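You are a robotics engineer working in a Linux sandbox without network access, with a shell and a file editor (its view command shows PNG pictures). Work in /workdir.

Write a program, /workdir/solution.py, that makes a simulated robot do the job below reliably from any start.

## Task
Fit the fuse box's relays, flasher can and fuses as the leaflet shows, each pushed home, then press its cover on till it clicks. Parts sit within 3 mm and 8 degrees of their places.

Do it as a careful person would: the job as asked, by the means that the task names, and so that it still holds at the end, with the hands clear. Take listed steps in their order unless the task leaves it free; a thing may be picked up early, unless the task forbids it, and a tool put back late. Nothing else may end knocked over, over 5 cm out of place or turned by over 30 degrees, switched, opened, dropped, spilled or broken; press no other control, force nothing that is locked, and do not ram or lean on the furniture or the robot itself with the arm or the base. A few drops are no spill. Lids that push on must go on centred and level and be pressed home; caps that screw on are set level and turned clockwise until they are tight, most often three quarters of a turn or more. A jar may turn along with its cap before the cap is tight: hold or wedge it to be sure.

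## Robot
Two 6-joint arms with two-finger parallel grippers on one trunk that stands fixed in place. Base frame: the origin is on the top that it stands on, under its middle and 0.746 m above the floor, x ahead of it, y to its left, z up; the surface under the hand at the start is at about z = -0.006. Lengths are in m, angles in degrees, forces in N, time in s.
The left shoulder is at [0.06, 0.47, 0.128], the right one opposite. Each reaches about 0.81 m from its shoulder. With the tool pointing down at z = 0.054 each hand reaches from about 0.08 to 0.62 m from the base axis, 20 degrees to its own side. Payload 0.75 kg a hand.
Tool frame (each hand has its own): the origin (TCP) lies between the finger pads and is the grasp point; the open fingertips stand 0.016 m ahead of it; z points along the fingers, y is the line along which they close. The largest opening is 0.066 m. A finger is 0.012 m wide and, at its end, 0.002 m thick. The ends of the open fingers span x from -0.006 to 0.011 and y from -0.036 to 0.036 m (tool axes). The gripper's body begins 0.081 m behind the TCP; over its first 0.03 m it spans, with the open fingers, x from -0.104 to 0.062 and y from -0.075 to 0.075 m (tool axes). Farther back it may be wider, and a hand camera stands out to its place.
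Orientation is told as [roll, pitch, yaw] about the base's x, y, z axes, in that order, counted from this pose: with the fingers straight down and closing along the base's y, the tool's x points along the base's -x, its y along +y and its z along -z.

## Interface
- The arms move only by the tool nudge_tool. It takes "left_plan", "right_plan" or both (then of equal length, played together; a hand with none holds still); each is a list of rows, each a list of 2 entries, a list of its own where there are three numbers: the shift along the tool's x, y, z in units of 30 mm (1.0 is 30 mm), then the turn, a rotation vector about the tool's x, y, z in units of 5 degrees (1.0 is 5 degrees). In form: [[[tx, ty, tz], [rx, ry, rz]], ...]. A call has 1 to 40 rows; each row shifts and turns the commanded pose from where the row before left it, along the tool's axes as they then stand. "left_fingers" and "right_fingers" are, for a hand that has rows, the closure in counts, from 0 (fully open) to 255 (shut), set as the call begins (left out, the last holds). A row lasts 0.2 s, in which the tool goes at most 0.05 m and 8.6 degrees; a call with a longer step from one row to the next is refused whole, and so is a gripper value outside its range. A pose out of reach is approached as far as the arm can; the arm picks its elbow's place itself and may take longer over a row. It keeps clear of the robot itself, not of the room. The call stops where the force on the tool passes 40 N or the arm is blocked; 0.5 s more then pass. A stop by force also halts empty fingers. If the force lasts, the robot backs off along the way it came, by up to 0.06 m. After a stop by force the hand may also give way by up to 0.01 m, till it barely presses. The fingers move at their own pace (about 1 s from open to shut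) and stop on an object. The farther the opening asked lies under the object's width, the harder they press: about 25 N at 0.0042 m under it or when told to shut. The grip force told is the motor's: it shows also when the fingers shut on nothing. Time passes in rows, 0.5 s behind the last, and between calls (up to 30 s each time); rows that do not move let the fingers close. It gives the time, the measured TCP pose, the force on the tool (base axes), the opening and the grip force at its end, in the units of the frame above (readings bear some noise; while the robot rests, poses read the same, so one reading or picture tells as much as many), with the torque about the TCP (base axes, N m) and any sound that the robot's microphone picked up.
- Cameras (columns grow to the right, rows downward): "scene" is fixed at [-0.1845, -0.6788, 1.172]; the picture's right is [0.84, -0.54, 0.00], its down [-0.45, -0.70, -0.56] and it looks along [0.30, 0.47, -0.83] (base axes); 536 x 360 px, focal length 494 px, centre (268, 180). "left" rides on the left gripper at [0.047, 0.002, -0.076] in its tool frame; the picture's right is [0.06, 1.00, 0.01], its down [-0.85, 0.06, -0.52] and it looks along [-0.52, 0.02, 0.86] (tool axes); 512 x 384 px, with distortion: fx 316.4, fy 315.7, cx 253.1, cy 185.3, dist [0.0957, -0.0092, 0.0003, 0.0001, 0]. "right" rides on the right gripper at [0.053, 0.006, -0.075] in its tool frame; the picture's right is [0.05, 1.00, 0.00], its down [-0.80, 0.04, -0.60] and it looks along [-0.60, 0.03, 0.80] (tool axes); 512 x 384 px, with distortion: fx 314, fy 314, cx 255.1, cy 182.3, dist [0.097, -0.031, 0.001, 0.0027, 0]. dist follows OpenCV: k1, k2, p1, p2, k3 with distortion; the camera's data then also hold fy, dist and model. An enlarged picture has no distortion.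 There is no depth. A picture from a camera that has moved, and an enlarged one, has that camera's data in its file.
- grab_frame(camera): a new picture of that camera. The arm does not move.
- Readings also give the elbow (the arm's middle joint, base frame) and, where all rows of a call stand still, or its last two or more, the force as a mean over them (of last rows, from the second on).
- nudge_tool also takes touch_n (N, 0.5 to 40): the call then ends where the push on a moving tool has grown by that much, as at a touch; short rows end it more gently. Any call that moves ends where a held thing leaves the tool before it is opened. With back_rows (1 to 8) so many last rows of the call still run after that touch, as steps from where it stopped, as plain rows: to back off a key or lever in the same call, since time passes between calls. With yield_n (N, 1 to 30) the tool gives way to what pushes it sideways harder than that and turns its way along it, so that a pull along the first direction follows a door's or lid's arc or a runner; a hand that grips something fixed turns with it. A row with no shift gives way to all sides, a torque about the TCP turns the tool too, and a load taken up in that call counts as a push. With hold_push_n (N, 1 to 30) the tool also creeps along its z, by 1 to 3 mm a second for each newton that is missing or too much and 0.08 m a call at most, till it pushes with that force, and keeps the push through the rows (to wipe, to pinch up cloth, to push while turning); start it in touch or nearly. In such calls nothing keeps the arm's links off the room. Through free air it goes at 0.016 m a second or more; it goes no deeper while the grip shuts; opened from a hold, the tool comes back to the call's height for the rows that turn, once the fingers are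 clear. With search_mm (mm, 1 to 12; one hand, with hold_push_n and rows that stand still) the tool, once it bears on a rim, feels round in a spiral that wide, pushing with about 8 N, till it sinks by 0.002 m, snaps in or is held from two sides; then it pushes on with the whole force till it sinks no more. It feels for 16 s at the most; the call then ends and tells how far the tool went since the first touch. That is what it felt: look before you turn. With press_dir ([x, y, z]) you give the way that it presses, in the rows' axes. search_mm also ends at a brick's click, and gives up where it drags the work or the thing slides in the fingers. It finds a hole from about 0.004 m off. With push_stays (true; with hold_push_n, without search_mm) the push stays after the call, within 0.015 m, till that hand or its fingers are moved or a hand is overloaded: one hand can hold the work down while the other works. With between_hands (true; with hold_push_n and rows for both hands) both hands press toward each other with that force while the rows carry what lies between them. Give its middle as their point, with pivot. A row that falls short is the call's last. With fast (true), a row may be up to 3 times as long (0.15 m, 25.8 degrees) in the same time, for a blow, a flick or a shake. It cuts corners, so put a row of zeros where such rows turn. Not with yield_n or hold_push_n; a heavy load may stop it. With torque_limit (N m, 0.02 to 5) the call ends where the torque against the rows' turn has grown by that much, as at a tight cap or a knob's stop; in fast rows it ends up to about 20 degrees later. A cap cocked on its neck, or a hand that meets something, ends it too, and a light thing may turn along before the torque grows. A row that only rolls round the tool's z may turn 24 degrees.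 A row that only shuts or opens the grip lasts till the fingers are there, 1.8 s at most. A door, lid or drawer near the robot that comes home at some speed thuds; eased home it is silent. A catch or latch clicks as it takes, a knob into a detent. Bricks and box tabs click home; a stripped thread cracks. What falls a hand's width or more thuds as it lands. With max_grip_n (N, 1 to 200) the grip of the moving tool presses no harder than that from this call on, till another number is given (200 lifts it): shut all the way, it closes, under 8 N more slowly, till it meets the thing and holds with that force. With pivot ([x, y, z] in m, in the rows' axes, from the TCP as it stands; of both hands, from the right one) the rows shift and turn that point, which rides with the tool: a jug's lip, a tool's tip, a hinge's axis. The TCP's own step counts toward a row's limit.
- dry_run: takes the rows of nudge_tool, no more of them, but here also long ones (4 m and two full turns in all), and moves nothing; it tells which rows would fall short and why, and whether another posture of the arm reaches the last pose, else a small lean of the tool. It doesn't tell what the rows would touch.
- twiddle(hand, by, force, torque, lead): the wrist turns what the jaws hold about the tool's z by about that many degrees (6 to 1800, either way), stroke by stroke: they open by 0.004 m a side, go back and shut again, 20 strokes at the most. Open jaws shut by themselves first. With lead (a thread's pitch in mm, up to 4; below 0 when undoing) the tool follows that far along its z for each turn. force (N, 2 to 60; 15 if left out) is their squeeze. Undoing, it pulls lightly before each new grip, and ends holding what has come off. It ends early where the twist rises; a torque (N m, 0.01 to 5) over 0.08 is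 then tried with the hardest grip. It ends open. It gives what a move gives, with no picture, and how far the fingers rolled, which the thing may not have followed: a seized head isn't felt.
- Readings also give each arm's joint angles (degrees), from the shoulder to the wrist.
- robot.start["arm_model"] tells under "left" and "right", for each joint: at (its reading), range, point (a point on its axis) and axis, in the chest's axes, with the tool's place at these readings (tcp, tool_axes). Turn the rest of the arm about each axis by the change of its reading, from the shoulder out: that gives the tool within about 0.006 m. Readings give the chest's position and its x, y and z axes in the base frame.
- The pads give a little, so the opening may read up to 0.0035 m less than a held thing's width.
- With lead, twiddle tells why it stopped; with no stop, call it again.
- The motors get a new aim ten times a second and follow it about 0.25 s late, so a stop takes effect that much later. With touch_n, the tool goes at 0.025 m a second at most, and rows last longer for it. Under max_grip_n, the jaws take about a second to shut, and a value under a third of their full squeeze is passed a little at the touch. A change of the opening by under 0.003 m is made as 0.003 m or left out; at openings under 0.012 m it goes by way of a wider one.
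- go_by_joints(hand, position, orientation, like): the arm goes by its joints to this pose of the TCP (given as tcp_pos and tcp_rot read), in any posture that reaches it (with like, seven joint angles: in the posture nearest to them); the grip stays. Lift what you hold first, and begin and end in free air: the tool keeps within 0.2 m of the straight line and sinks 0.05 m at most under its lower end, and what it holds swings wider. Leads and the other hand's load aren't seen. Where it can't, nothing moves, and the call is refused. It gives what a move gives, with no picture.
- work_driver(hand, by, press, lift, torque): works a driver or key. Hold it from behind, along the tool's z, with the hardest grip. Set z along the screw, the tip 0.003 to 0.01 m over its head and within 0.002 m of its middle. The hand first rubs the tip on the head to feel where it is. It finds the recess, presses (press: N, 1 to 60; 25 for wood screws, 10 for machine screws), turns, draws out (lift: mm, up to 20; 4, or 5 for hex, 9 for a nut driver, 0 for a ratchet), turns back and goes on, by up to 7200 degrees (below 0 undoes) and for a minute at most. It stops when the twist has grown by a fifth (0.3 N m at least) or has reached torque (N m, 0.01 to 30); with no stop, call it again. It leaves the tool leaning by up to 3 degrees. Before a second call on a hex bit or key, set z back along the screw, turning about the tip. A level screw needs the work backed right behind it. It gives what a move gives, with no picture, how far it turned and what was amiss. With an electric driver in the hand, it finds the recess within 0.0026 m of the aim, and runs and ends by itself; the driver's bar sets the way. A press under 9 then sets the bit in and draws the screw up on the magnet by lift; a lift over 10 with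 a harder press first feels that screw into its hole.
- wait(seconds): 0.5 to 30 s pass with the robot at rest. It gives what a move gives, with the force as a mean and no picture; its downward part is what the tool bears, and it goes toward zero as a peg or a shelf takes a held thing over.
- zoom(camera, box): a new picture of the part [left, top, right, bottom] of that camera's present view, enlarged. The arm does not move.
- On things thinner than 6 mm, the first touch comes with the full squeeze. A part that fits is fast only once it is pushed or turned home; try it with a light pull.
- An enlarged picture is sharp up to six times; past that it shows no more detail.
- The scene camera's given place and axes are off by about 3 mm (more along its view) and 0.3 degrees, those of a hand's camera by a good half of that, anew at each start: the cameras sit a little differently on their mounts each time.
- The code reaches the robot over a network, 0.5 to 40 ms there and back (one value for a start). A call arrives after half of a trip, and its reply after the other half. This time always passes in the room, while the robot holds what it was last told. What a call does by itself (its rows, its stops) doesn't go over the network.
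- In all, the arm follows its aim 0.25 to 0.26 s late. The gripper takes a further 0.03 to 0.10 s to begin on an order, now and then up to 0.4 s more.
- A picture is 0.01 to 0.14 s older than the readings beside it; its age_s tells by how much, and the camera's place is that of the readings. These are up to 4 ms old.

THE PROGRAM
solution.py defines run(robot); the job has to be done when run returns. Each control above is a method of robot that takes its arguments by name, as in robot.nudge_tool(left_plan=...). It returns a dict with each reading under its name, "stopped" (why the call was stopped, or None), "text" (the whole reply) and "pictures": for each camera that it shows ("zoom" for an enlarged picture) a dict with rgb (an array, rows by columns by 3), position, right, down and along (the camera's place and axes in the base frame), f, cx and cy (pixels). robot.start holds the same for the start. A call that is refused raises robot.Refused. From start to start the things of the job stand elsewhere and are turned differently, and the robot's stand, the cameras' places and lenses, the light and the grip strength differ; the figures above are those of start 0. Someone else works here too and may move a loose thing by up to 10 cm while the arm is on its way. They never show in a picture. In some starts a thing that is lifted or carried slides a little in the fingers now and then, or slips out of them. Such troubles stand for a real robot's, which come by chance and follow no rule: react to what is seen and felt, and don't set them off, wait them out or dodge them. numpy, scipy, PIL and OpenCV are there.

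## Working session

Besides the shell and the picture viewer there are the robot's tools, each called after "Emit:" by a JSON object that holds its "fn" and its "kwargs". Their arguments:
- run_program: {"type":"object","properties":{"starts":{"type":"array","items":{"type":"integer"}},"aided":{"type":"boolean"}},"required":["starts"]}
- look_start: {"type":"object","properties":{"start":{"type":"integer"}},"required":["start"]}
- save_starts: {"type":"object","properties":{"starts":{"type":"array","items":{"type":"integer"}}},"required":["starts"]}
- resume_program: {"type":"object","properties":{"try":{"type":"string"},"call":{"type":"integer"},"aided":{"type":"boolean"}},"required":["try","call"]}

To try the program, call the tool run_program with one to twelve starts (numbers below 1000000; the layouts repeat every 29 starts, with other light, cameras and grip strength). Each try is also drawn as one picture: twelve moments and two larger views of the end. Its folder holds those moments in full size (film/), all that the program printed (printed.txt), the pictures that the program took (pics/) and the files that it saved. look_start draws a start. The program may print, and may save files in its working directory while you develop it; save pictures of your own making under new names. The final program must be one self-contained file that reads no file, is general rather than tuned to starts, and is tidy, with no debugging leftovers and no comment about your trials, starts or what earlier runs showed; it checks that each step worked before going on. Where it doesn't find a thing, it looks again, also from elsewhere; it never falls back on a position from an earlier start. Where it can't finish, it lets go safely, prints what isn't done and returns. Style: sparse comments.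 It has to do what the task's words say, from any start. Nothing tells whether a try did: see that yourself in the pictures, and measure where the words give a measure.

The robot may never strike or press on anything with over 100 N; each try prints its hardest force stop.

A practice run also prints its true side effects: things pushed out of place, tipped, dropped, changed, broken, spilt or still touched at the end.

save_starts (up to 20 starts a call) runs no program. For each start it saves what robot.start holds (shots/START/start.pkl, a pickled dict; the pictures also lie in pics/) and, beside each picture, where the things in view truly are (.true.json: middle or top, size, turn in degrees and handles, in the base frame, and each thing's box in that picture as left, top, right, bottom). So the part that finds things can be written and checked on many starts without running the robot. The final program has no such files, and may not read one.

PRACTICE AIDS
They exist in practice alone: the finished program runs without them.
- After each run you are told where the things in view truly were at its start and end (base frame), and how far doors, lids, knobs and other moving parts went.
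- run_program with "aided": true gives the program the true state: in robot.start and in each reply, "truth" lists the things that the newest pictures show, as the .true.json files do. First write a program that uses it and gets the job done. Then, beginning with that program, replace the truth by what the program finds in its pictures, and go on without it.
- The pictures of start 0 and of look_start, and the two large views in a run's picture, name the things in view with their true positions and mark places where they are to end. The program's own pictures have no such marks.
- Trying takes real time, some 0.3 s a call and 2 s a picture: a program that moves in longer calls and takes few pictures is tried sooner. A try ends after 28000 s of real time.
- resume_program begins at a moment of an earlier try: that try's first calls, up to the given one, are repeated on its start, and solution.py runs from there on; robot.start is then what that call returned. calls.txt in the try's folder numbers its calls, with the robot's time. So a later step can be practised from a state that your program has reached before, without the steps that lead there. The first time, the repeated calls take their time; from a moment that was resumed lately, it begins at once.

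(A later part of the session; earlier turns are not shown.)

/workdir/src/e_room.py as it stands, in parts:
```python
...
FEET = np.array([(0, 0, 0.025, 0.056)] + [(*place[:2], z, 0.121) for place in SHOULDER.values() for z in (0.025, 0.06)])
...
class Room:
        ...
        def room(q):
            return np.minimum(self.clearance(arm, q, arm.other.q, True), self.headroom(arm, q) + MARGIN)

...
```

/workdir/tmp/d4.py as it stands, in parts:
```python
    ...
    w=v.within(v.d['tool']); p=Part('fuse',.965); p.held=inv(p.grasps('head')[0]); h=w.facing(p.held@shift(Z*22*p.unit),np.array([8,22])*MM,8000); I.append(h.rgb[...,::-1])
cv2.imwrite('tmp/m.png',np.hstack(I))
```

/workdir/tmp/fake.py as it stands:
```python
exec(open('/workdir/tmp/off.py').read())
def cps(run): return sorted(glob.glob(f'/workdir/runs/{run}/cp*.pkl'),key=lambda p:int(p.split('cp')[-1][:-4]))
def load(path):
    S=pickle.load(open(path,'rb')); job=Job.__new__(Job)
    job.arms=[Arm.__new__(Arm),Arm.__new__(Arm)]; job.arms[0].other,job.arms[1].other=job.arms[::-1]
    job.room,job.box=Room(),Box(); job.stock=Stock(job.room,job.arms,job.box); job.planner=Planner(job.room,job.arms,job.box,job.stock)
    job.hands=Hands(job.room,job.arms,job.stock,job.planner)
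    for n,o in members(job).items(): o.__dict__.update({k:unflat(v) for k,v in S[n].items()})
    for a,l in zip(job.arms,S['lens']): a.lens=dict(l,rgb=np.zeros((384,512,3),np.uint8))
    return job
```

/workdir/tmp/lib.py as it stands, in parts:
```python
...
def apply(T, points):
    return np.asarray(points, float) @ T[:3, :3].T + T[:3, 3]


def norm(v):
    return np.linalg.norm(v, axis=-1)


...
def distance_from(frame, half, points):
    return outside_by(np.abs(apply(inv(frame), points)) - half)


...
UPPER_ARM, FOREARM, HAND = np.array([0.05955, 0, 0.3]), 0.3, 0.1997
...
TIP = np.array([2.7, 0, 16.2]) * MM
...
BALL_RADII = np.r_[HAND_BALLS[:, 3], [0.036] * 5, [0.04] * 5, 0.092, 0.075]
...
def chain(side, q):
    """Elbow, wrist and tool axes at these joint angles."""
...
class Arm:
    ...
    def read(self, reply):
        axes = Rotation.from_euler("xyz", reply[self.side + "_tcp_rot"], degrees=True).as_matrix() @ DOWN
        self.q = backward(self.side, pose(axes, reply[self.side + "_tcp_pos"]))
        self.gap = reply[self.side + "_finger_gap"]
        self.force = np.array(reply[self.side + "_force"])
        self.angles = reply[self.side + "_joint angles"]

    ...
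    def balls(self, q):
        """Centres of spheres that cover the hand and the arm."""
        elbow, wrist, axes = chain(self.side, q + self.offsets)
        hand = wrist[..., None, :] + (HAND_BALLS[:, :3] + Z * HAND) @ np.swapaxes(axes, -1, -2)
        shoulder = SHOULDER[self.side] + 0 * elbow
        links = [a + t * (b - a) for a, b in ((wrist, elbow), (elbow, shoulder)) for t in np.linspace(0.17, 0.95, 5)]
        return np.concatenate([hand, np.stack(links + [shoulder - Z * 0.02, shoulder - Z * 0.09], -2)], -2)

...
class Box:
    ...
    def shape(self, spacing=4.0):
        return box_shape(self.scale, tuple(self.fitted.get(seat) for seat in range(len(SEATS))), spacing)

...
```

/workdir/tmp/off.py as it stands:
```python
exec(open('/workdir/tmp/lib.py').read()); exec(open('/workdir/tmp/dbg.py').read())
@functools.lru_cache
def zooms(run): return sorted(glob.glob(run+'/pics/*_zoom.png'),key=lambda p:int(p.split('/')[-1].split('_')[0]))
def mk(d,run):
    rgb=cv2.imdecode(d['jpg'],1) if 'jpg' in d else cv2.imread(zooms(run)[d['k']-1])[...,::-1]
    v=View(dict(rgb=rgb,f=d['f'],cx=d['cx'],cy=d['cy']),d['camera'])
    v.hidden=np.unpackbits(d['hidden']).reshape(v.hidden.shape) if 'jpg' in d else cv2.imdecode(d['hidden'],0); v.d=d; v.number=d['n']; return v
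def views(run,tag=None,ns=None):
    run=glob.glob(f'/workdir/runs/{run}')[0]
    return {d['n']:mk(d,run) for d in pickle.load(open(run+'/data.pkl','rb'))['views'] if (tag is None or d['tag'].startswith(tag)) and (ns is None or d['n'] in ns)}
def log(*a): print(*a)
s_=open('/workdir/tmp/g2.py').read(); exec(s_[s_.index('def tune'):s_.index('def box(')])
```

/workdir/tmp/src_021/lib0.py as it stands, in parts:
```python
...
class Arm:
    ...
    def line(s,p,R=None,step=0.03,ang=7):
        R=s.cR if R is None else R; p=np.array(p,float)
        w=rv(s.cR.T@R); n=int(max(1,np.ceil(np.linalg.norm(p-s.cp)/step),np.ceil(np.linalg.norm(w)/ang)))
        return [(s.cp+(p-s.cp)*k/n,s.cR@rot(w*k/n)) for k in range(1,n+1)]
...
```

```bash
cd /workdir && cat > tmp/d8.py <<'E'
exec(open('/workdir/tmp/off.py').read())
for run in sorted(glob.glob('runs/02[12]*')):
    out=[]
    for m in pickle.load(open(f'{run}/data.pkl','rb'))['moves']:
        g=[]
        for q in (m['q'],m['aims'][-1]):
            _,w,a=chain(m['side'],q); tips=np.array([w+a@(TIP+[0,y,HAND]) for y in (-.035,.035)]); g.append((norm(tips[:,None]-FEET[:,:3])-FEET[:,3]).min()*1000)
        if min(g)<7: out.append(f"{m['n']}:{g[0]:.0f}/{g[1]:.0f}")
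    if out: print(run[5:],*out)
E
python tmp/d8.py; grep -h " plan \(l\|r\)" runs/022_start18/log.txt runs/022_start20/log.txt runs/022_start15/log.txt | awk '$6>4' | cut -c1-130
```

```text
021_start46 580:0/-2 581:-1/2 701:-0/-2 702:-1/2
022_start15 541:5/2 543:9/4 546:7/5
022_start18 394:6/5 396:7/6 399:7/11
022_start20 161:-1/0 163:-0/7 164:2/4 165:2/4 166:3/8 167:5/10 654:4/8 656:5/8 659:6/15
022_start23 564:0/-9 565:0/2 566:1/7 567:2/9 687:-1/-10 688:-2/1 689:-2/6 690:-0/8 699:-1/-1 701:0/1 702:2/3 703:2/3 704:3/4 705:5/7 706:5/9 709:-1/-0 712:-1/-7 713:-1/2 714:4/13 734:-3/-6 735:-3/-1 736:-5/2 737:-5/2 859:2/3 861:3/5 862:3/6 863:1/8 864:1/9 873:6/0 874:6/9 875:5/14 876:6/15 882:2/-3 883:2/4 884:1/7 885:1/8 894:1/1 896:3/3 897:5/4 898:6/4 899:4/10 900:6/11
[389 555s] plan left side 5.5304 0.0 [ 0.79  0.   -0.62] [-0.62 -0.   -0.79] [ 61.61 348.53  -1.8 ] {('l', 'head'): (0.0, None), (
[157 216s] plan right side 4.8078 0.0 [ 0.91 -0.   -0.42] [-0.42  0.   -0.91] [  97.72 -327.22   10.19] {('l', 'head'): (4.2, 'foo
[350 484s] plan left side 13.3996 10.9721 [1.   0.09 0.  ] [0. 0. 1.] [219.13 322.38   1.56] {('l', 'head'): (0.0, None), ('r', 'h
[537 746s] plan right side 5.7205 0.0 [ 0.91 -0.11 -0.41] [-0.42 -0.23 -0.88] [80.24  0.64  1.48] {('l', 'head'): (0.0, None), ('r
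```

Emit:
{"fn": "run_program", "kwargs": {"starts": [144,138,121,126,130,142,139,133,140,120,123,124], "aided": true}}

```text
start 144: the program ran to its end; ended at 897 s after 671 calls; force stops 0; side effects: none; picture: runs/025_start144/film.png
truly, at the start (base frame, m): fuse box middle [0.249, -0.046, 0.013], turned -82.0 degrees; red fuse middle [0.44, 0.182, 0.002], turned -115.0 degrees; yellow fuse middle [0.274, 0.291, 0.002], turned 88.0 degrees; yellow fuse middle [0.304, 0.085, 0.002], turned -54.0 degrees; green fuse middle [0.13, 0.013, 0.002], turned -108.0 degrees; blue fuse middle [0.09, 0.287, 0.002], turned -6.0 degrees; orange fuse middle [0.406, 0.253, 0.002], turned 105.0 degrees; green fuse middle [0.322, 0.296, 0.002], turned -102.0 degrees; yellow fuse middle [0.08, 0.114, 0.002], turned -68.0 degrees; orange fuse middle [0.145, 0.087, 0.002], turned -102.0 degrees; black relay middle [0.045, -0.197, 0.012], turned -15.0 degrees; white relay middle [0.128, -0.169, 0.012], turned 18.0 degrees; black relay middle [0.436, -0.262, 0.012], turned 153.0 degrees; flasher can middle [0.391, -0.183, 0.012], turned -166.0 degrees; black relay middle [0.322, -0.334, 0.012], turned -37.0 degrees; fuse box cover middle [0.399, 0.005, 0.028], turned 90.0 degrees
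truly, at the end (base frame, m): fuse box middle [0.247, -0.047, 0.013], turned -81.0 degrees; red fuse middle [0.214, 0.027, 0.031], turned -81.0 degrees; yellow fuse middle [0.217, 0.008, 0.031], turned 99.0 degrees; yellow fuse middle [0.22, -0.012, 0.031], turned 99.0 degrees; green fuse middle [0.232, -0.089, 0.032], turned 99.0 degrees; blue fuse middle [0.226, -0.05, 0.031], turned -81.0 degrees; orange fuse middle [0.229, -0.07, 0.032], turned 99.0 degrees; green fuse middle [0.223, -0.031, 0.031], turned 99.0 degrees; yellow fuse middle [0.235, -0.108, 0.032], turned 99.0 degrees; orange fuse middle [0.238, -0.128, 0.031], turned 99.0 degrees; black relay middle [0.27, -0.043, 0.034], turned 99.0 degrees; white relay middle [0.264, -0.006, 0.034], turned -81.0 degrees; black relay middle [0.282, -0.117, 0.033], turned -81.0 degrees; flasher can middle [0.276, -0.08, 0.036], turned 99.0 degrees; fuse box cover middle [0.247, -0.047, 0.047], turned 99.0 degrees; relay block middle [0.273, -0.229, 0.008], turned -89.0 degrees
Done: all parts are pushed home and the cover has clicked on.

start 138: the program ran to its end; ended at 1014 s after 771 calls; force stops 0; side effects: none; picture: runs/025_start138/film.png
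truly, at the start (base frame, m): fuse box middle [0.293, 0.019, 0.007], turned -81.0 degrees; red fuse middle [0.089, 0.114, -0.004], turned 42.0 degrees; yellow fuse middle [0.116, 0.233, -0.004], turned -3.0 degrees; yellow fuse middle [0.351, 0.367, -0.004], turned 141.0 degrees; green fuse middle [0.466, 0.303, -0.004], turned -10.0 degrees; blue fuse middle [0.16, 0.253, -0.004], turned 88.0 degrees; orange fuse middle [0.129, 0.04, -0.004], turned -180.0 degrees; green fuse middle [0.394, 0.247, -0.004], turned 51.0 degrees; yellow fuse middle [0.154, 0.184, -0.004], turned 114.0 degrees; orange fuse middle [0.171, 0.098, -0.004], turned 18.0 degrees; black relay middle [0.445, -0.08, 0.006], turned -92.0 degrees; white relay middle [0.065, -0.074, 0.006], turned -144.0 degrees; black relay middle [0.313, -0.256, 0.006], turned -104.0 degrees; flasher can middle [0.423, -0.143, 0.007], turned -78.0 degrees; black relay middle [0.315, -0.14, 0.019], turned 90.0 degrees; fuse box cover middle [0.405, 0.06, 0.022], turned -80.0 degrees
truly, at the end (base frame, m): fuse box middle [0.289, 0.02, 0.007], turned -82.0 degrees; yellow fuse middle [0.275, -0.043, 0.026], turned 98.0 degrees; yellow fuse middle [0.257, 0.077, 0.026], turned 98.0 degrees; green fuse middle [0.263, 0.037, 0.026], turned -82.0 degrees; blue fuse middle [0.267, 0.017, 0.027], turned 98.0 degrees; orange fuse middle [0.269, -0.003, 0.026], turned 98.0 degrees; green fuse middle [0.273, -0.023, 0.027], turned 98.0 degrees; orange fuse middle [0.278, -0.063, 0.027], turned 98.0 degrees; black relay middle [0.323, -0.053, 0.029], turned 98.0 degrees; white relay middle [0.306, 0.062, 0.029], turned -82.0 degrees; black relay middle [0.301, 0.1, 0.028], turned -82.0 degrees; flasher can middle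 [0.318, -0.015, 0.031], turned -82.0 degrees; black relay middle [0.312, 0.024, 0.028], turned 98.0 degrees; fuse box cover middle [0.289, 0.02, 0.042], turned 98.0 degrees; green connector holder middle [0.272, 0.446, 0.019], turned 3.0 degrees; routing fork middle [0.206, 0.442, 0.028], turned -87.0 degrees
Done: all parts are pushed home and the cover has clicked on.

start 121: the program ran to its end; ended at 1028 s after 775 calls; force stops 0; side effects: none; picture: runs/025_start121/film.png
truly, at the start (base frame, m): fuse box middle [0.257, -0.015, 0.006], turned -89.0 degrees; red fuse middle [0.464, 0.111, -0.005], turned -102.0 degrees; yellow fuse middle [0.386, 0.149, -0.005], turned -101.0 degrees; yellow fuse middle [0.212, 0.278, -0.005], turned -5.0 degrees; green fuse middle [0.489, 0.025, -0.005], turned -80.0 degrees; blue fuse middle [0.333, 0.354, -0.005], turned 89.0 degrees; orange fuse middle [0.259, 0.28, -0.005], turned 112.0 degrees; green fuse middle [0.116, 0.163, -0.005], turned 102.0 degrees; yellow fuse middle [0.451, 0.196, -0.005], turned -74.0 degrees; orange fuse middle [0.199, 0.153, -0.005], turned 32.0 degrees; black relay middle [0.418, -0.221, 0.005], turned 135.0 degrees; white relay middle [0.034, -0.27, 0.005], turned -12.0 degrees; black relay middle [0.132, -0.002, 0.005], turned -155.0 degrees; flasher can middle [0.127, -0.128, 0.005], turned 3.0 degrees; black relay middle [0.367, -0.275, 0.005], turned -96.0 degrees; fuse box cover middle [0.394, -0.024, 0.021], turned -88.0 degrees
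truly, at the end (base frame, m): fuse box middle [0.255, -0.018, 0.006], turned -88.0 degrees; red fuse middle [0.229, 0.061, 0.024], turned -88.0 degrees; yellow fuse middle [0.235, -0.079, 0.025], turned 92.0 degrees; yellow fuse middle [0.23, 0.041, 0.025], turned 92.0 degrees; green fuse middle [0.234, -0.059, 0.025], turned 92.0 degrees; blue fuse middle [0.233, -0.019, 0.025], turned 92.0 degrees; orange fuse middle [0.234, -0.039, 0.025], turned -88.0 degrees; green fuse middle [0.232, 0.001, 0.025], turned 92.0 degrees; yellow fuse middle [0.232, 0.021, 0.025], turned 92.0 degrees; orange fuse middle [0.236, -0.099, 0.024], turned 92.0 degrees; black relay middle [0.275, 0.059, 0.027], turned -88.0 degrees; white relay middle [0.277, 0.021, 0.027], turned -88.0 degrees; black relay middle [0.281, -0.093, 0.027], turned 92.0 degrees; flasher can middle [0.28, -0.055, 0.029], turned -88.0 degrees; black relay middle [0.278, -0.017, 0.027], turned -88.0 degrees; fuse box cover middle [0.255, -0.018, 0.04], turned 92.0 degrees
Setback: the relay isn't where it lay.
Setback: the right arm fell short.
Done: all parts are pushed home and the cover has clicked on.

start 126: the program ran to its end; ended at 1109 s after 849 calls; force stops 0; side effects: none; picture: runs/025_start126/film.png
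truly, at the start (base frame, m): fuse box middle [0.301, -0.145, 0.008], turned -75.0 degrees; red fuse middle [0.171, -0.057, -0.002], turned 17.0 degrees; yellow fuse middle [0.403, 0.129, -0.002], turned 139.0 degrees; yellow fuse middle [0.26, 0.002, -0.002], turned 67.0 degrees; green fuse middle [0.416, 0.197, -0.002], turned 41.0 degrees; blue fuse middle [0.149, 0.099, -0.002], turned 49.0 degrees; orange fuse middle [0.4, 0.037, -0.002], turned -53.0 degrees; green fuse middle [0.191, 0.178, -0.002], turned -178.0 degrees; yellow fuse middle [0.117, -0.136, -0.002], turned -177.0 degrees; orange fuse middle [0.239, 0.232, -0.002], turned 139.0 degrees; black relay middle [0.176, -0.117, 0.007], turned 154.0 degrees; white relay middle [0.154, -0.256, 0.007], turned -172.0 degrees; black relay middle [0.358, -0.431, 0.007], turned -116.0 degrees; flasher can middle [0.505, -0.141, 0.008], turned 137.0 degrees; black relay middle [0.488, -0.332, 0.007], turned 68.0 degrees; fuse box cover middle [0.414, -0.102, 0.023], turned -81.0 degrees
truly, at the end (base frame, m): fuse box middle [0.299, -0.145, 0.008], turned -74.0 degrees; red fuse middle [0.256, -0.075, 0.027], turned -74.0 degrees; yellow fuse middle [0.262, -0.094, 0.027], turned 106.0 degrees; yellow fuse middle [0.294, -0.207, 0.027], turned 106.0 degrees; green fuse middle [0.273, -0.131, 0.027], turned 106.0 degrees; blue fuse middle [0.278, -0.151, 0.027], turned 106.0 degrees; orange fuse middle [0.298, -0.226, 0.027], turned 106.0 degrees; green fuse middle [0.288, -0.188, 0.027], turned 106.0 degrees; yellow fuse middle [0.267, -0.113, 0.027], turned -74.0 degrees; orange fuse middle [0.283, -0.169, 0.027], turned 106.0 degrees; black relay middle [0.341, -0.21, 0.029], turned 106.0 degrees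; white relay middle [0.31, -0.103, 0.029], turned 106.0 degrees; black relay middle [0.301, -0.067, 0.029], turned -74.0 degrees; flasher can middle [0.331, -0.175, 0.031], turned 106.0 degrees; black relay middle [0.321, -0.139, 0.03], turned 106.0 degrees; fuse box cover middle [0.299, -0.145, 0.042], turned 106.0 degrees
Done: all parts are pushed home and the cover has clicked on.

start 130: the program ran to its end; ended at 966 s after 694 calls; force stops 0; side effects: none; picture: runs/025_start130/film.png
truly, at the start (base frame, m): fuse box middle [0.292, -0.022, 0.013], turned -93.0 degrees; red fuse middle [0.42, 0.243, 0.002], turned -58.0 degrees; yellow fuse middle [0.131, -0.035, 0.002], turned 23.0 degrees; yellow fuse middle [0.523, 0.002, 0.002], turned 141.0 degrees; green fuse middle [0.284, 0.285, 0.002], turned -103.0 degrees; blue fuse middle [0.571, 0.061, 0.002], turned 59.0 degrees; orange fuse middle [0.14, 0.177, 0.002], turned -118.0 degrees; green fuse middle [0.124, 0.038, 0.002], turned -157.0 degrees; yellow fuse middle [0.476, 0.177, 0.002], turned -114.0 degrees; orange fuse middle [0.177, 0.27, 0.002], turned -163.0 degrees; black relay middle [0.345, -0.359, 0.012], turned 138.0 degrees; white relay middle [0.392, -0.194, 0.012], turned -167.0 degrees; black relay middle [0.174, -0.16, 0.012], turned 89.0 degrees; flasher can middle [0.476, -0.154, 0.012], turned 76.0 degrees; black relay middle [0.465, -0.238, 0.012], turned 60.0 degrees; fuse box cover middle [0.42, -0.046, 0.028], turned -103.0 degrees
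truly, at the end (base frame, m): fuse box middle [0.29, -0.028, 0.013], turned -93.0 degrees; red fuse middle [0.273, 0.052, 0.031], turned -93.0 degrees; yellow fuse middle [0.266, -0.085, 0.031], turned 87.0 degrees; yellow fuse middle [0.271, 0.013, 0.031], turned -93.0 degrees; green fuse middle [0.267, -0.066, 0.031], turned 87.0 degrees; blue fuse middle [0.269, -0.027, 0.031], turned 87.0 degrees; orange fuse middle [0.267, -0.046, 0.031], turned 87.0 degrees; green fuse middle [0.27, -0.007, 0.031], turned 87.0 degrees; yellow fuse middle [0.272, 0.032, 0.031], turned -93.0 degrees; orange fuse middle [0.265, -0.105, 0.031], turned 87.0 degrees; black relay middle [0.314, -0.029, 0.034], turned 87.0 degrees; white relay middle [0.316, 0.008, 0.033], turned -93.0 degrees; black relay middle [0.31, -0.104, 0.033], turned 87.0 degrees; flasher can middle [0.312, -0.066, 0.036], turned 87.0 degrees; black relay middle [0.318, 0.046, 0.034], turned -93.0 degrees; fuse box cover middle [0.29, -0.028, 0.047], turned -93.0 degrees
Done: all parts are pushed home and the cover has clicked on.

start 142: the program ran to its end; ended at 1040 s after 764 calls; force stops 0; side effects: none; picture: runs/025_start142/film.png
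truly, at the start (base frame, m): fuse box middle [0.236, -0.01, 0.013], turned -99.0 degrees; red fuse middle [0.237, 0.13, 0.002], turned 151.0 degrees; yellow fuse middle [0.119, -0.033, 0.002], turned -147.0 degrees; yellow fuse middle [0.092, 0.096, 0.002], turned -80.0 degrees; green fuse middle [0.389, 0.287, 0.002], turned -16.0 degrees; blue fuse middle [0.166, 0.265, 0.002], turned -92.0 degrees; orange fuse middle [0.337, 0.048, 0.002], turned -144.0 degrees; green fuse middle [0.329, 0.268, 0.003], turned -93.0 degrees; yellow fuse middle [0.268, 0.322, 0.002], turned 150.0 degrees; orange fuse middle [0.324, 0.302, 0.002], turned -142.0 degrees; black relay middle [0.169, -0.338, 0.012], turned -28.0 degrees; white relay middle [0.137, 0.062, 0.012], turned 98.0 degrees; black relay middle [0.272, -0.319, 0.012], turned -14.0 degrees; flasher can middle [0.326, -0.099, 0.013], turned 99.0 degrees; black relay middle [0.33, -0.027, 0.012], turned 132.0 degrees; fuse box cover middle [0.452, 0.112, 0.029], turned -101.0 degrees
truly, at the end (base frame, m): fuse box middle [0.232, -0.009, 0.013], turned -100.0 degrees; red fuse middle [0.224, 0.076, 0.033], turned -100.0 degrees; yellow fuse middle [0.22, 0.056, 0.033], turned 80.0 degrees; yellow fuse middle [0.2, -0.066, 0.033], turned 80.0 degrees; green fuse middle [0.203, -0.046, 0.033], turned 80.0 degrees; blue fuse middle [0.21, -0.005, 0.033], turned 80.0 degrees; orange fuse middle [0.206, -0.026, 0.033], turned 80.0 degrees; green fuse middle [0.214, 0.015, 0.033], turned 80.0 degrees; yellow fuse middle [0.217, 0.035, 0.033], turned -100.0 degrees; orange fuse middle [0.197, -0.087, 0.033], turned 80.0 degrees; black relay middle [0.243, -0.091, 0.035], turned 80.0 degrees; white relay middle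 [0.263, 0.026, 0.035], turned -100.0 degrees; black relay middle [0.256, -0.013, 0.035], turned -100.0 degrees; flasher can middle [0.25, -0.052, 0.038], turned -100.0 degrees; black relay middle [0.27, 0.064, 0.035], turned -100.0 degrees; fuse box cover middle [0.232, -0.009, 0.049], turned 80.0 degrees
Setback: the relay isn't where it lay.
Done: all parts are pushed home and the cover has clicked on.

start 139: the program ran to its end; ended at 957 s after 710 calls; force stops 0; side effects: none; picture: runs/025_start139/film.png
truly, at the start (base frame, m): fuse box middle [0.169, 0.035, 0.008], turned -90.0 degrees; red fuse middle [0.273, 0.12, -0.002], turned 157.0 degrees; yellow fuse middle [0.147, 0.221, -0.002], turned 72.0 degrees; yellow fuse middle [0.355, 0.156, -0.002], turned -2.0 degrees; green fuse middle [0.294, 0.04, -0.002], turned -62.0 degrees; blue fuse middle [0.332, 0.331, -0.002], turned -51.0 degrees; orange fuse middle [0.465, 0.23, -0.002], turned 2.0 degrees; green fuse middle [0.159, 0.369, -0.002], turned 13.0 degrees; yellow fuse middle [0.418, 0.294, -0.002], turned 36.0 degrees; orange fuse middle [0.426, 0.154, -0.002], turned -17.0 degrees; black relay middle [0.118, -0.184, 0.007], turned -123.0 degrees; white relay middle [0.258, -0.049, 0.007], turned -71.0 degrees; black relay middle [0.402, -0.17, 0.007], turned 110.0 degrees; flasher can middle [0.254, -0.268, 0.008], turned -170.0 degrees; black relay middle [0.09, -0.288, 0.007], turned 21.0 degrees; fuse box cover middle [0.413, 0.002, 0.023], turned -83.0 degrees
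truly, at the end (base frame, m): fuse box middle [0.169, 0.036, 0.008], turned -90.0 degrees; red fuse middle [0.147, 0.114, 0.027], turned 90.0 degrees; yellow fuse middle [0.147, 0.075, 0.027], turned -90.0 degrees; yellow fuse middle [0.148, -0.023, 0.027], turned 90.0 degrees; green fuse middle [0.148, 0.055, 0.027], turned -90.0 degrees; blue fuse middle [0.148, 0.036, 0.027], turned 90.0 degrees; orange fuse middle [0.148, 0.016, 0.027], turned 90.0 degrees; green fuse middle [0.148, -0.003, 0.027], turned 90.0 degrees; yellow fuse middle [0.148, 0.095, 0.027], turned -90.0 degrees; orange fuse middle [0.149, -0.042, 0.027], turned 90.0 degrees; black relay middle [0.192, 0.111, 0.029], turned -90.0 degrees; white relay middle [0.192, 0.073, 0.029], turned -90.0 degrees; black relay middle [0.193, -0.038, 0.029], turned -90.0 degrees; flasher can middle [0.193, -0.001, 0.032], turned -90.0 degrees; black relay middle [0.192, 0.036, 0.03], turned -90.0 degrees; fuse box cover middle [0.169, 0.036, 0.043], turned 91.0 degrees
Setback: the relay isn't where it lay.
Done: all parts are pushed home and the cover has clicked on.

start 133: the program ran to its end; ended at 1218 s after 920 calls; force stops 0; side effects: fb leaflet was pushed out of place; picture: runs/025_start133/film.png
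truly, at the start (base frame, m): fuse box middle [0.282, -0.239, 0.012], turned -158.0 degrees; red fuse middle [0.309, 0.064, 0.001], turned -2.0 degrees; yellow fuse middle [0.445, -0.055, 0.001], turned -175.0 degrees; yellow fuse middle [0.229, 0.012, 0.001], turned 15.0 degrees; green fuse middle [0.116, -0.128, 0.001], turned 3.0 degrees; blue fuse middle [0.034, -0.135, 0.001], turned 95.0 degrees; orange fuse middle [0.378, 0.101, 0.001], turned 172.0 degrees; green fuse middle [0.383, -0.067, 0.001], turned -111.0 degrees; yellow fuse middle [0.212, -0.379, 0.001], turned -176.0 degrees; orange fuse middle [0.075, 0.028, 0.001], turned 127.0 degrees; black relay middle [0.277, -0.374, 0.011], turned 149.0 degrees; white relay middle [0.265, -0.546, 0.011], turned -71.0 degrees; black relay middle [0.507, -0.402, 0.011], turned -159.0 degrees; flasher can middle [0.538, -0.468, 0.012], turned -143.0 degrees; black relay middle [0.365, -0.339, 0.011], turned -162.0 degrees; fuse box cover middle [0.464, -0.245, 0.028], turned 96.0 degrees
truly, at the end (base frame, m): fuse box middle [0.279, -0.241, 0.012], turned -158.0 degrees; red fuse middle [0.347, -0.189, 0.032], turned -158.0 degrees; yellow fuse middle [0.308, -0.204, 0.032], turned -158.0 degrees; yellow fuse middle [0.328, -0.197, 0.032], turned 22.0 degrees; green fuse middle [0.232, -0.236, 0.032], turned -158.0 degrees; blue fuse middle [0.27, -0.22, 0.032], turned -158.0 degrees; orange fuse middle [0.251, -0.228, 0.032], turned -158.0 degrees; green fuse middle [0.289, -0.212, 0.032], turned -158.0 degrees; yellow fuse middle [0.213, -0.244, 0.032], turned -158.0 degrees; orange fuse middle [0.193, -0.252, 0.032], turned 22.0 degrees; black relay middle [0.361, -0.234, 0.034], turned -158.0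 degrees; white relay middle [0.324, -0.249, 0.034], turned 22.0 degrees; black relay middle [0.215, -0.293, 0.034], turned 22.0 degrees; flasher can middle [0.251, -0.279, 0.037], turned 22.0 degrees; black relay middle [0.288, -0.264, 0.034], turned 22.0 degrees; fuse box cover middle [0.279, -0.241, 0.048], turned -158.0 degrees
Setback: the left arm fell short.
Setback: the left arm fell short.
Done: all parts are pushed home and the cover has clicked on.

start 140: the program ran to its end; ended at 993 s after 703 calls; force stops 0; side effects: none; picture: runs/025_start140/film.png
truly, at the start (base frame, m): fuse box middle [0.28, 0.025, 0.012], turned -80.0 degrees; red fuse middle [0.407, 0.299, 0.001], turned -56.0 degrees; yellow fuse middle [0.076, 0.061, 0.001], turned -9.0 degrees; yellow fuse middle [0.225, 0.282, 0.001], turned -26.0 degrees; green fuse middle [0.082, 0.282, 0.001], turned -171.0 degrees; blue fuse middle [0.499, 0.22, 0.001], turned 5.0 degrees; orange fuse middle [0.072, 0.156, 0.001], turned -8.0 degrees; green fuse middle [0.19, -0.086, 0.001], turned 131.0 degrees; yellow fuse middle [0.387, 0.183, 0.001], turned -134.0 degrees; orange fuse middle [0.299, 0.297, 0.001], turned -63.0 degrees; black relay middle [0.159, 0.063, 0.011], turned 134.0 degrees; white relay middle [0.12, -0.115, 0.011], turned 47.0 degrees; black relay middle [0.157, -0.273, 0.011], turned 6.0 degrees; flasher can middle [0.423, -0.178, 0.011], turned -117.0 degrees; black relay middle [0.396, -0.243, 0.011], turned -99.0 degrees; fuse box cover middle [0.406, -0.006, 0.027], turned -90.0 degrees
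truly, at the end (base frame, m): fuse box middle [0.28, 0.022, 0.012], turned -81.0 degrees; red fuse middle [0.246, 0.096, 0.03], turned 99.0 degrees; yellow fuse middle [0.252, 0.057, 0.03], turned 99.0 degrees; yellow fuse middle [0.268, -0.04, 0.031], turned -81.0 degrees; green fuse middle [0.255, 0.038, 0.03], turned -81.0 degrees; blue fuse middle [0.258, 0.018, 0.03], turned 99.0 degrees; green fuse middle [0.265, -0.02, 0.031], turned 99.0 degrees; yellow fuse middle [0.249, 0.076, 0.03], turned 99.0 degrees; orange fuse middle [0.271, -0.059, 0.03], turned 99.0 degrees; black relay middle [0.291, 0.099, 0.033], turned 99.0 degrees; white relay middle [0.297, 0.062, 0.032], turned -81.0 degrees; black relay middle [0.303, 0.025, 0.032], turned -81.0 degrees; flasher can middle [0.309, -0.012, 0.035], turned -81.0 degrees; black relay middle [0.315, -0.048, 0.033], turned 99.0 degrees; fuse box cover middle [0.28, 0.022, 0.046], turned -81.0 degrees; routing fork middle [0.296, 0.413, 0.036], turned -71.0 degrees
Done: all parts are pushed home and the cover has clicked on.

start 120: the program ran to its end; ended at 881 s after 636 calls; force stops 0; side effects: none; picture: runs/025_start120/film.png
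truly, at the start (base frame, m): fuse box middle [0.206, -0.023, 0.007], turned 2.0 degrees; red fuse middle [0.285, 0.241, -0.004], turned -159.0 degrees; yellow fuse middle [0.122, -0.157, -0.004], turned -116.0 degrees; yellow fuse middle [0.364, 0.14, -0.004], turned -140.0 degrees; green fuse middle [0.494, 0.134, -0.004], turned 77.0 degrees; blue fuse middle [0.379, 0.076, -0.004], turned -84.0 degrees; orange fuse middle [0.156, 0.16, -0.004], turned 8.0 degrees; green fuse middle [0.149, 0.263, -0.004], turned -106.0 degrees; yellow fuse middle [0.372, 0.229, -0.004], turned 76.0 degrees; orange fuse middle [0.134, 0.089, -0.004], turned -116.0 degrees; black relay middle [0.373, -0.424, 0.006], turned 73.0 degrees; white relay middle [0.317, -0.139, 0.006], turned -46.0 degrees; black relay middle [0.126, -0.269, 0.006], turned -69.0 degrees; flasher can middle [0.363, -0.343, 0.006], turned -80.0 degrees; black relay middle [0.479, -0.231, 0.006], turned 66.0 degrees; fuse box cover middle [0.398, -0.062, 0.023], turned -79.0 degrees
truly, at the end (base frame, m): fuse box middle [0.206, -0.026, 0.007], turned 2.0 degrees; red fuse middle [0.123, -0.052, 0.026], turned -178.0 degrees; yellow fuse middle [0.144, -0.051, 0.027], turned -178.0 degrees; yellow fuse middle [0.269, -0.047, 0.026], turned 2.0 degrees; green fuse middle [0.248, -0.047, 0.027], turned 2.0 degrees; blue fuse middle [0.206, -0.05, 0.027], turned 2.0 degrees; orange fuse middle [0.29, -0.047, 0.027], turned 2.0 degrees; green fuse middle [0.186, -0.05, 0.027], turned 2.0 degrees; yellow fuse middle [0.165, -0.05, 0.027], turned 2.0 degrees; orange fuse middle [0.227, -0.049, 0.027], turned 2.0 degrees; black relay middle [0.284, 0.002, 0.029], turned 2.0 degrees; white relay middle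 [0.165, -0.003, 0.029], turned -178.0 degrees; black relay middle [0.126, -0.003, 0.029], turned -178.0 degrees; flasher can middle [0.245, 0.0, 0.031], turned 2.0 degrees; black relay middle [0.205, -0.001, 0.029], turned 2.0 degrees; fuse box cover middle [0.206, -0.026, 0.043], turned -178.0 degrees
Done: all parts are pushed home and the cover has clicked on.

start 123: the program ran to its end; ended at 886 s after 662 calls; force stops 0; side effects: none; picture: runs/025_start123/film.png
truly, at the start (base frame, m): fuse box middle [0.258, -0.102, 0.008], turned -87.0 degrees; red fuse middle [0.384, 0.157, -0.003], turned -176.0 degrees; yellow fuse middle [0.323, 0.048, -0.003], turned -5.0 degrees; yellow fuse middle [0.088, -0.073, -0.003], turned -80.0 degrees; green fuse middle [0.398, 0.104, -0.003], turned -15.0 degrees; blue fuse middle [0.166, -0.022, -0.003], turned -14.0 degrees; orange fuse middle [0.328, 0.239, -0.003], turned -88.0 degrees; green fuse middle [0.398, 0.209, -0.003], turned -38.0 degrees; yellow fuse middle [0.102, 0.131, -0.003], turned 127.0 degrees; orange fuse middle [0.116, 0.191, -0.003], turned 12.0 degrees; black relay middle [0.037, -0.223, 0.007], turned -105.0 degrees; white relay middle [0.423, -0.204, 0.007], turned -26.0 degrees; black relay middle [0.287, -0.403, 0.007], turned 29.0 degrees; flasher can middle [0.143, -0.129, 0.007], turned 40.0 degrees; black relay middle [0.074, -0.162, 0.007], turned 48.0 degrees; fuse box cover middle [0.428, -0.045, 0.023], turned -92.0 degrees
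truly, at the end (base frame, m): fuse box middle [0.256, -0.104, 0.008], turned -87.0 degrees; red fuse middle [0.229, -0.026, 0.027], turned -87.0 degrees; yellow fuse middle [0.238, -0.165, 0.027], turned 93.0 degrees; yellow fuse middle [0.231, -0.046, 0.027], turned 93.0 degrees; green fuse middle [0.236, -0.145, 0.027], turned 93.0 degrees; blue fuse middle [0.234, -0.105, 0.027], turned 93.0 degrees; orange fuse middle [0.235, -0.125, 0.027], turned 93.0 degrees; green fuse middle [0.232, -0.085, 0.027], turned 93.0 degrees; yellow fuse middle [0.231, -0.066, 0.027], turned 93.0 degrees; orange fuse middle [0.239, -0.184, 0.027], turned 93.0 degrees; black relay middle [0.274, -0.027, 0.029], turned -87.0 degrees; white relay middle [0.277, -0.065, 0.029], turned 93.0 degrees; black relay middle [0.279, -0.102, 0.029], turned 93.0 degrees; flasher can middle [0.281, -0.14, 0.031], turned 93.0 degrees; black relay middle [0.283, -0.178, 0.029], turned 93.0 degrees; fuse box cover middle [0.256, -0.104, 0.042], turned 93.0 degrees
Done: all parts are pushed home and the cover has clicked on.

start 124: the program ran to its end; ended at 992 s after 733 calls; force stops 0; side effects: none; picture: runs/025_start124/film.png
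truly, at the start (base frame, m): fuse box middle [0.251, 0.018, 0.013], turned -102.0 degrees; red fuse middle [0.29, 0.321, 0.002], turned 167.0 degrees; yellow fuse middle [0.467, 0.073, 0.002], turned 175.0 degrees; yellow fuse middle [0.231, 0.284, 0.002], turned -104.0 degrees; green fuse middle [0.132, 0.045, 0.002], turned -122.0 degrees; blue fuse middle [0.069, 0.169, 0.002], turned 76.0 degrees; orange fuse middle [0.489, 0.248, 0.002], turned 18.0 degrees; green fuse middle [0.351, 0.306, 0.002], turned 9.0 degrees; yellow fuse middle [0.459, -0.056, 0.002], turned 42.0 degrees; orange fuse middle [0.408, 0.257, 0.002], turned 33.0 degrees; black relay middle [0.093, -0.141, 0.012], turned -138.0 degrees; white relay middle [0.021, -0.181, 0.012], turned 30.0 degrees; black relay middle [0.141, -0.04, 0.012], turned 90.0 degrees; flasher can middle [0.206, -0.308, 0.012], turned 86.0 degrees; black relay middle [0.404, -0.15, 0.012], turned 148.0 degrees; fuse box cover middle [0.371, -0.001, 0.029], turned -103.0 degrees
truly, at the end (base frame, m): fuse box middle [0.248, 0.012, 0.013], turned -99.0 degrees; red fuse middle [0.238, 0.097, 0.032], turned 81.0 degrees; yellow fuse middle [0.232, 0.056, 0.033], turned -99.0 degrees; yellow fuse middle [0.215, -0.046, 0.032], turned 81.0 degrees; green fuse middle [0.219, -0.025, 0.032], turned 81.0 degrees; blue fuse middle [0.225, 0.015, 0.032], turned 81.0 degrees; orange fuse middle [0.212, -0.066, 0.032], turned 81.0 degrees; green fuse middle [0.228, 0.036, 0.033], turned 81.0 degrees; yellow fuse middle [0.235, 0.076, 0.033], turned -99.0 degrees; orange fuse middle [0.222, -0.005, 0.032], turned 81.0 degrees; black relay middle [0.284, 0.085, 0.035], turned -99.0 degrees; white relay middle [0.278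, 0.047, 0.035], turned -99.0 degrees; black relay middle [0.272, 0.008, 0.035], turned -99.0 degrees; flasher can middle [0.266, -0.031, 0.037], turned 81.0 degrees; black relay middle [0.26, -0.07, 0.035], turned 81.0 degrees; fuse box cover middle [0.248, 0.012, 0.049], turned 81.0 degrees
Done: all parts are pushed home and the cover has clicked on.
```

View /workdir/runs/025_start133/film.png

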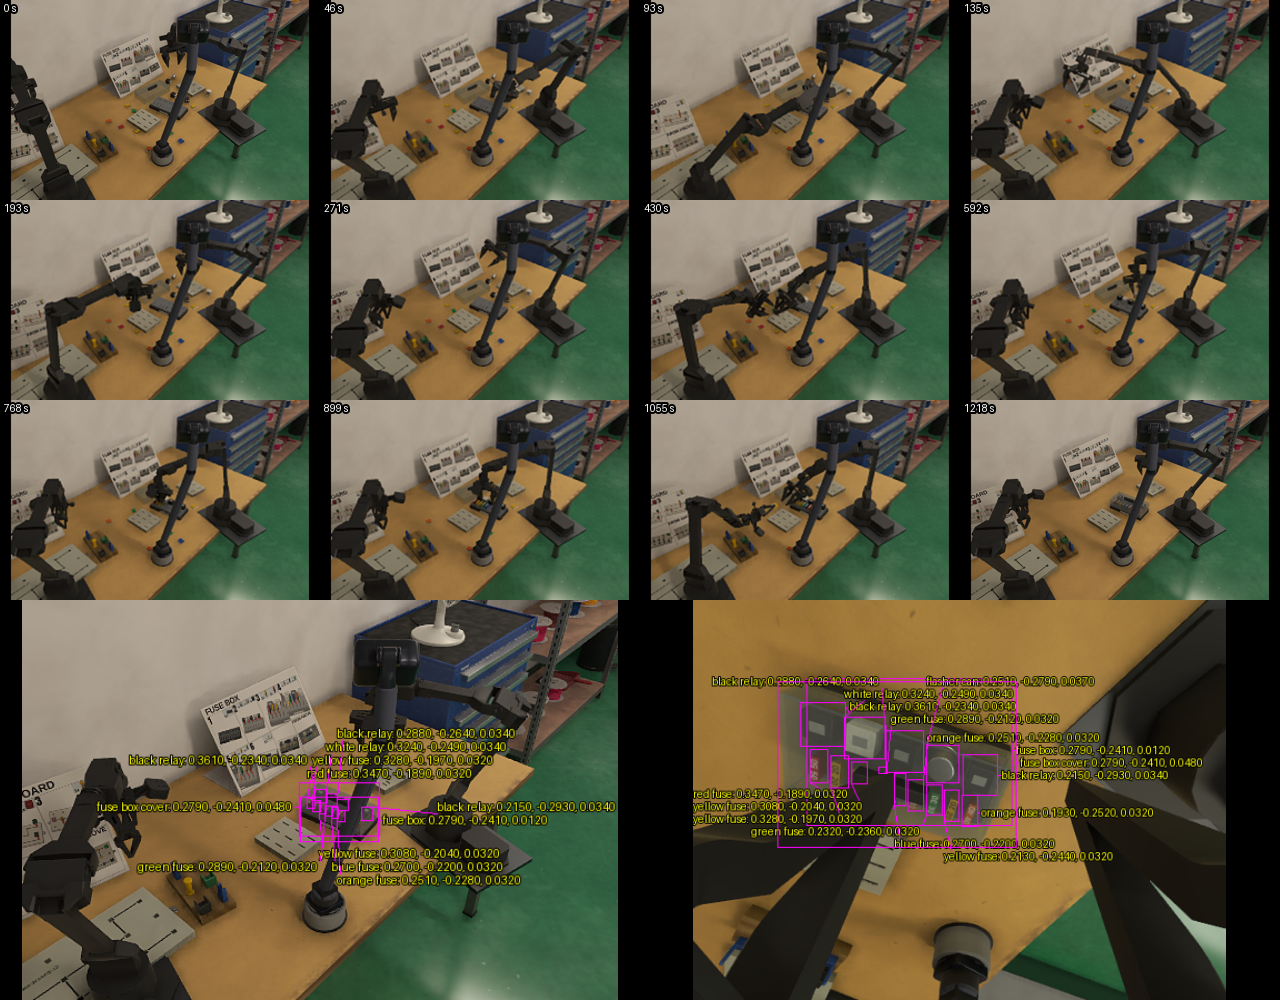

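```bash
cd /workdir && cat > tmp/d9.py <<'E'
exec(open('/workdir/tmp/fake.py').read())
import sys
for run in sorted(glob.glob('runs/'+sys.argv[1])):
    run=run[5:]; job=load(cps(run)[0]); fr,half=job.room.leaflet; out=[]
    foot=apply(fr,[[-half[0],-half[1],half[2]],[half[0],-half[1],half[2]]])
    for m in pickle.load(open(f'runs/{run}/data.pkl','rb'))['moves']:
        a=job.arms[m['side']=='right']; P=[m['before']]+list(m['aims']); Q=np.vstack([np.linspace(p,q,12) for p,q in zip(P,P[1:])])
        d=distance_from(fr,half,a.balls(Q))-BALL_RADII
        if d.min()<float(sys.argv[2]): out.append(f"{m['n']}{m['tag'][:2]}{m['side'][0]}:{d.min()*1000:.0f}b{d.min(0).argmin()}")
    print(run,(foot[:,:2]*1000).round().ravel(),*out[:16])
E
python tmp/d9.py '02[15]*' 0.02; for r in 133 121; do grep "SETBACK\|STOPPED\|NOTE" runs/025_start$r/log.txt | tr -s ' ' | cut -c1-220; done
```

```text
021_start29 [ 578.   28.  488. -356.]
021_start30 [ 578.  192.  442. -217.]
021_start31 [ 539.  104.  493. -312.]
021_start32 [ 573.  171.  519. -284.]
021_start34 [ 543.  170.  523. -226.]
021_start35 [ 561.  136.  510. -315.]
021_start39 [ 486.  206.  575. -236.]
021_start43 [ 613.    8.  530. -379.]
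021_start46 [ 537.  -50.  647. -453.]
021_start48 [ 534.  156.  547. -306.]
021_start55 [ 552.   77.  459. -314.]
021_start96 [ 484.  254.  544. -177.]
025_start120 [ 538.  220.  592. -210.]
025_start121 [ 539.  169.  521. -226.]
025_start123 [ 489.  242.  543. -199.]
025_start124 [ 581.  175.  470. -245.]
025_start126 [ 487.  206.  574. -235.]
025_start130 [ 614.   10.  534. -380.]
025_start133 [ 536.  -51.  653. -456.]
025_start138 [ 533.  204.  526. -227.]
025_start139 [ 513.  123.  471. -292.]
025_start140 [ 476.  191.  502. -243.] 486pil:9b0 488pil:8b0 489pil:4b0 490pil:3b2 491pil:2b2 492pil:11b0
025_start142 [ 554.   76.  460. -315.]
025_start144 [ 523.  170.  536. -244.]
[822 1102s] STOPPED left can: row 3 (row 3: the arm would meet the robot's body; short by 0.004 m and 0.0 degrees) [ 0. -0.4 2.5] [-84.52 30.17 86.87 -4.77 69.22 -44.4 ] [-84.42 30.52 87.09 -5.04 68.32 -44.14]
[822 1102s] SETBACK the left arm fell short
[831 1111s] STOPPED left can: row 5 (row 5: the arm would meet the robot's body; short by 0.004 m and 0.0 degrees) [ 0.3 -1. 0.7] [-84.8 28.46 85.8 -4.38 71.46 -45.32] [-85.09 28.31 86.85 -4.25 69.89 -45.38]
[831 1111s] SETBACK the left arm fell short
[264 359s] SETBACK the relay isn't where it lay
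[508 684s] STOPPED right row 1 (row 1: joint 6 at its end (1 is at the shoulder); short by 0.009 m and 1.0 degrees) [-2.1 -3. 1.2] [ 47.66 15.09 104.52 65.7 33.98 -175.49] [ 46.81 13.22 105.44 68.81 34.32 -179.21]
[508 684s] SETBACK the right arm fell short
```

```bash
cd /workdir && grep "sheet\| plan \|calib \[\|travel\|search" runs/025_start133/log.txt | head -14 | tr -s ' ' | cut -c1-200; cat > tmp/d10.py <<'E'
exec(open('/workdir/tmp/fake.py').read())
run='025_start133'; job=load(cps(run)[0]); fr,half=job.room.leaflet
for m in pickle.load(open(f'runs/{run}/data.pkl','rb'))['moves']:
    if 30<m['n']<130:
        a=job.arms[m['side']=='right']; P=[m['before']]+list(m['aims']); Q=np.vstack([np.linspace(p,q,12) for p,q in zip(P,P[1:])])
        d=distance_from(fr,half,a.balls(Q))-BALL_RADII; r=m['reply']
        print(m['n'],round(r['clock']),m['side'],r[m['side']+'_tcp_pos'],round(d.min()*1000),d.min(0).argmin(),r.get('heard'))
E
python tmp/d10.py | head -40; ls runs/025_start133/film
```

```text
[41 98s] calib [-5.85 5.62 -3.45 -0.01 0.36 -2.01 2.61] [ 0.35 -0.75 0.05 -1.07 -0.23 0.12 0.45 1.53 1.4 0.02 -0.04 -0.03] [-0.9 -0.25 -0.37 2.34 0.05 1.47 0.13 1.92 -3.32 -0.02 0.15 -0.03] worst [0.8
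[43 101s] v020 43 sheet 0.69
[45 107s] v021 45 plan 0.79
[45 107s] plan [('r', 201, 3, 32), ('r', 59, 4, 89), ('r', 164, 2, 29), ('c', 87, 0, 73), ('r', 252, 1, 28), ('f', 359, 50, 77), ('f', 46, 54, 88), ('f', 46, 55, 87), ('f', 136, 40, 62), ('f', 217, 47
[45 107s] search [ 0.28 -0.24] 1 0 {'cover', 'fuse', 'relay', 'can'}
[157 215s] search [ 0.28 -0.24] 1 1 {'can'}
[207 271s] plan right side 2.8 0.0 [ 1. -0. 0.] [ 0. 0. -1.] [ 279.6 -373.17 14.32] {('l', 'head'): (4.0, 'foot'), ('r', 'head'): (0.0, None)}
[257 343s] plan right side 2.8364 0.0 [1. 0. 0.] [ 0. 0. -1.] [ 266.96 -544.32 13.92] {('l', 'head'): (4.0, 'foot'), ('r', 'head'): (0.0, None)}
[304 411s] plan right side 2.8 0.0 [1. 0. 0.] [ 0. 0. -1.] [ 368.04 -337.68 14.25] {('l', 'head'): (4.0, 'foot'), ('r', 'head'): (0.0, None)}
[350 472s] plan right side 2.8 0.0 [1. 0. 0.] [ 0. 0. -1.] [ 511.4 -401.63 14.31] {('l', 'head'): (4.0, 'foot'), ('r', 'head'): (0.0, None)}
[397 536s] plan right side 2.8 0.0 [-0.69 -0.73 0. ] [ 0. 0. -1.] [ 540.54 -466.76 14.88] {('l', 'head'): (4.0, 'foot'), ('r', 'head'): (0.0, None)}
[449 611s] plan left side 1.2 0.0 [1. 0. 0.] [0. 0. 1.] [310.58 65.04 3.89] {('l', 'head'): (4.0, 'foot'), ('r', 'head'): (0.0, None)}
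[486 656s] plan left side 1.2 0.0 [1. 0. 0.] [0. 0. 1.] [229.75 12.07 3.81] {('l', 'head'): (4.0, 'foot'), ('r', 'head'): (0.0, None)}
[490 661s] plan left side 6.1621 3.9621 [1. 0.09 0. ] [0. 0. 1.] [230.26 11.75 3.97] {('l', 'head'): (4.0, 'foot'), ('r', 'head'): (0.0, None)}
32 79 left [0.1845, -0.116, 0.1986] 374 10 None
34 84 left [0.2831, -0.0591, 0.1729] 267 3 None
36 88 left [0.2954, -0.1238, 0.1577] 215 10 None
38 92 left [0.1541, -0.1393, 0.1967] 240 4 None
40 98 left [0.1564, -0.1069, 0.1792] 414 1 None
42 101 right [0.3499, -0.2354, 0.3596] 379 2 None
44 107 right [0.464, -0.3687, 0.281] 284 0 None
46 112 left [0.2632, 0.3539, 0.2175] 312 0 None
47 114 right [0.3015, -0.1883, 0.2752] 282 0 None
58 124 right [0.3312, -0.1871, 0.2556] 257 10 None
66 132 right [0.3214, 0.0844, 0.2485] 231 10 None
74 139 right [0.5385, -0.5259, 0.2621] 157 2 None
77 144 right [0.1932, -0.3217, 0.2516] 240 0 None
80 147 right [0.2605, -0.3533, 0.2177] 389 2 None
81 150 left [0.2772, 0.4909, 0.2728] 471 4 None
102 164 left [0.2258, 0.2181, 0.2814] 418 4 None
110 169 left [0.4502, 0.1379, 0.2853] 254 2 None
119 175 left [0.2609, 0.3526, 0.2183] 250 2 None
120 177 right [0.5374, -0.2394, 0.2121] 149 2 None
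123 181 right [0.1966, -0.5827, 0.2286] 145 2 None
125 184 right [0.2625, -0.3547, 0.2144] 381 2 None
126 187 left [0.35, 0.6741, 0.2834] 471 4 None
00_0s.png
01_46s.png
02_93s.png
03_135s.png
04_193s.png
05_271s.png
06_430s.png
07_592s.png
08_768s.png
09_899s.png
10_1055s.png
11_1218s.png
```

```bash
cd /workdir && python - <<'E'
import cv2,glob,numpy as np
F=sorted(glob.glob('runs/025_start133/film/*.png')); I=[]
for f in F:
    im=cv2.imread(f); h,w=im.shape[:2]; c=cv2.resize(im[int(.1*h):int(.62*h),int(.22*w):int(.62*w)],(320,280),interpolation=cv2.INTER_CUBIC); cv2.putText(c,f.split('_')[-1][:-4],(5,20),0,.7,(0,0,255),2); cv2.line(c,(0,140),(320,140),(255,0,0),1); cv2.line(c,(100,0),(100,280),(255,0,0),1); I.append(c)
cv2.imwrite('tmp/m.png',np.vstack([np.hstack(I[k:k+4]) for k in range(0,12,4)]))
E
```

```text
(no output)
```

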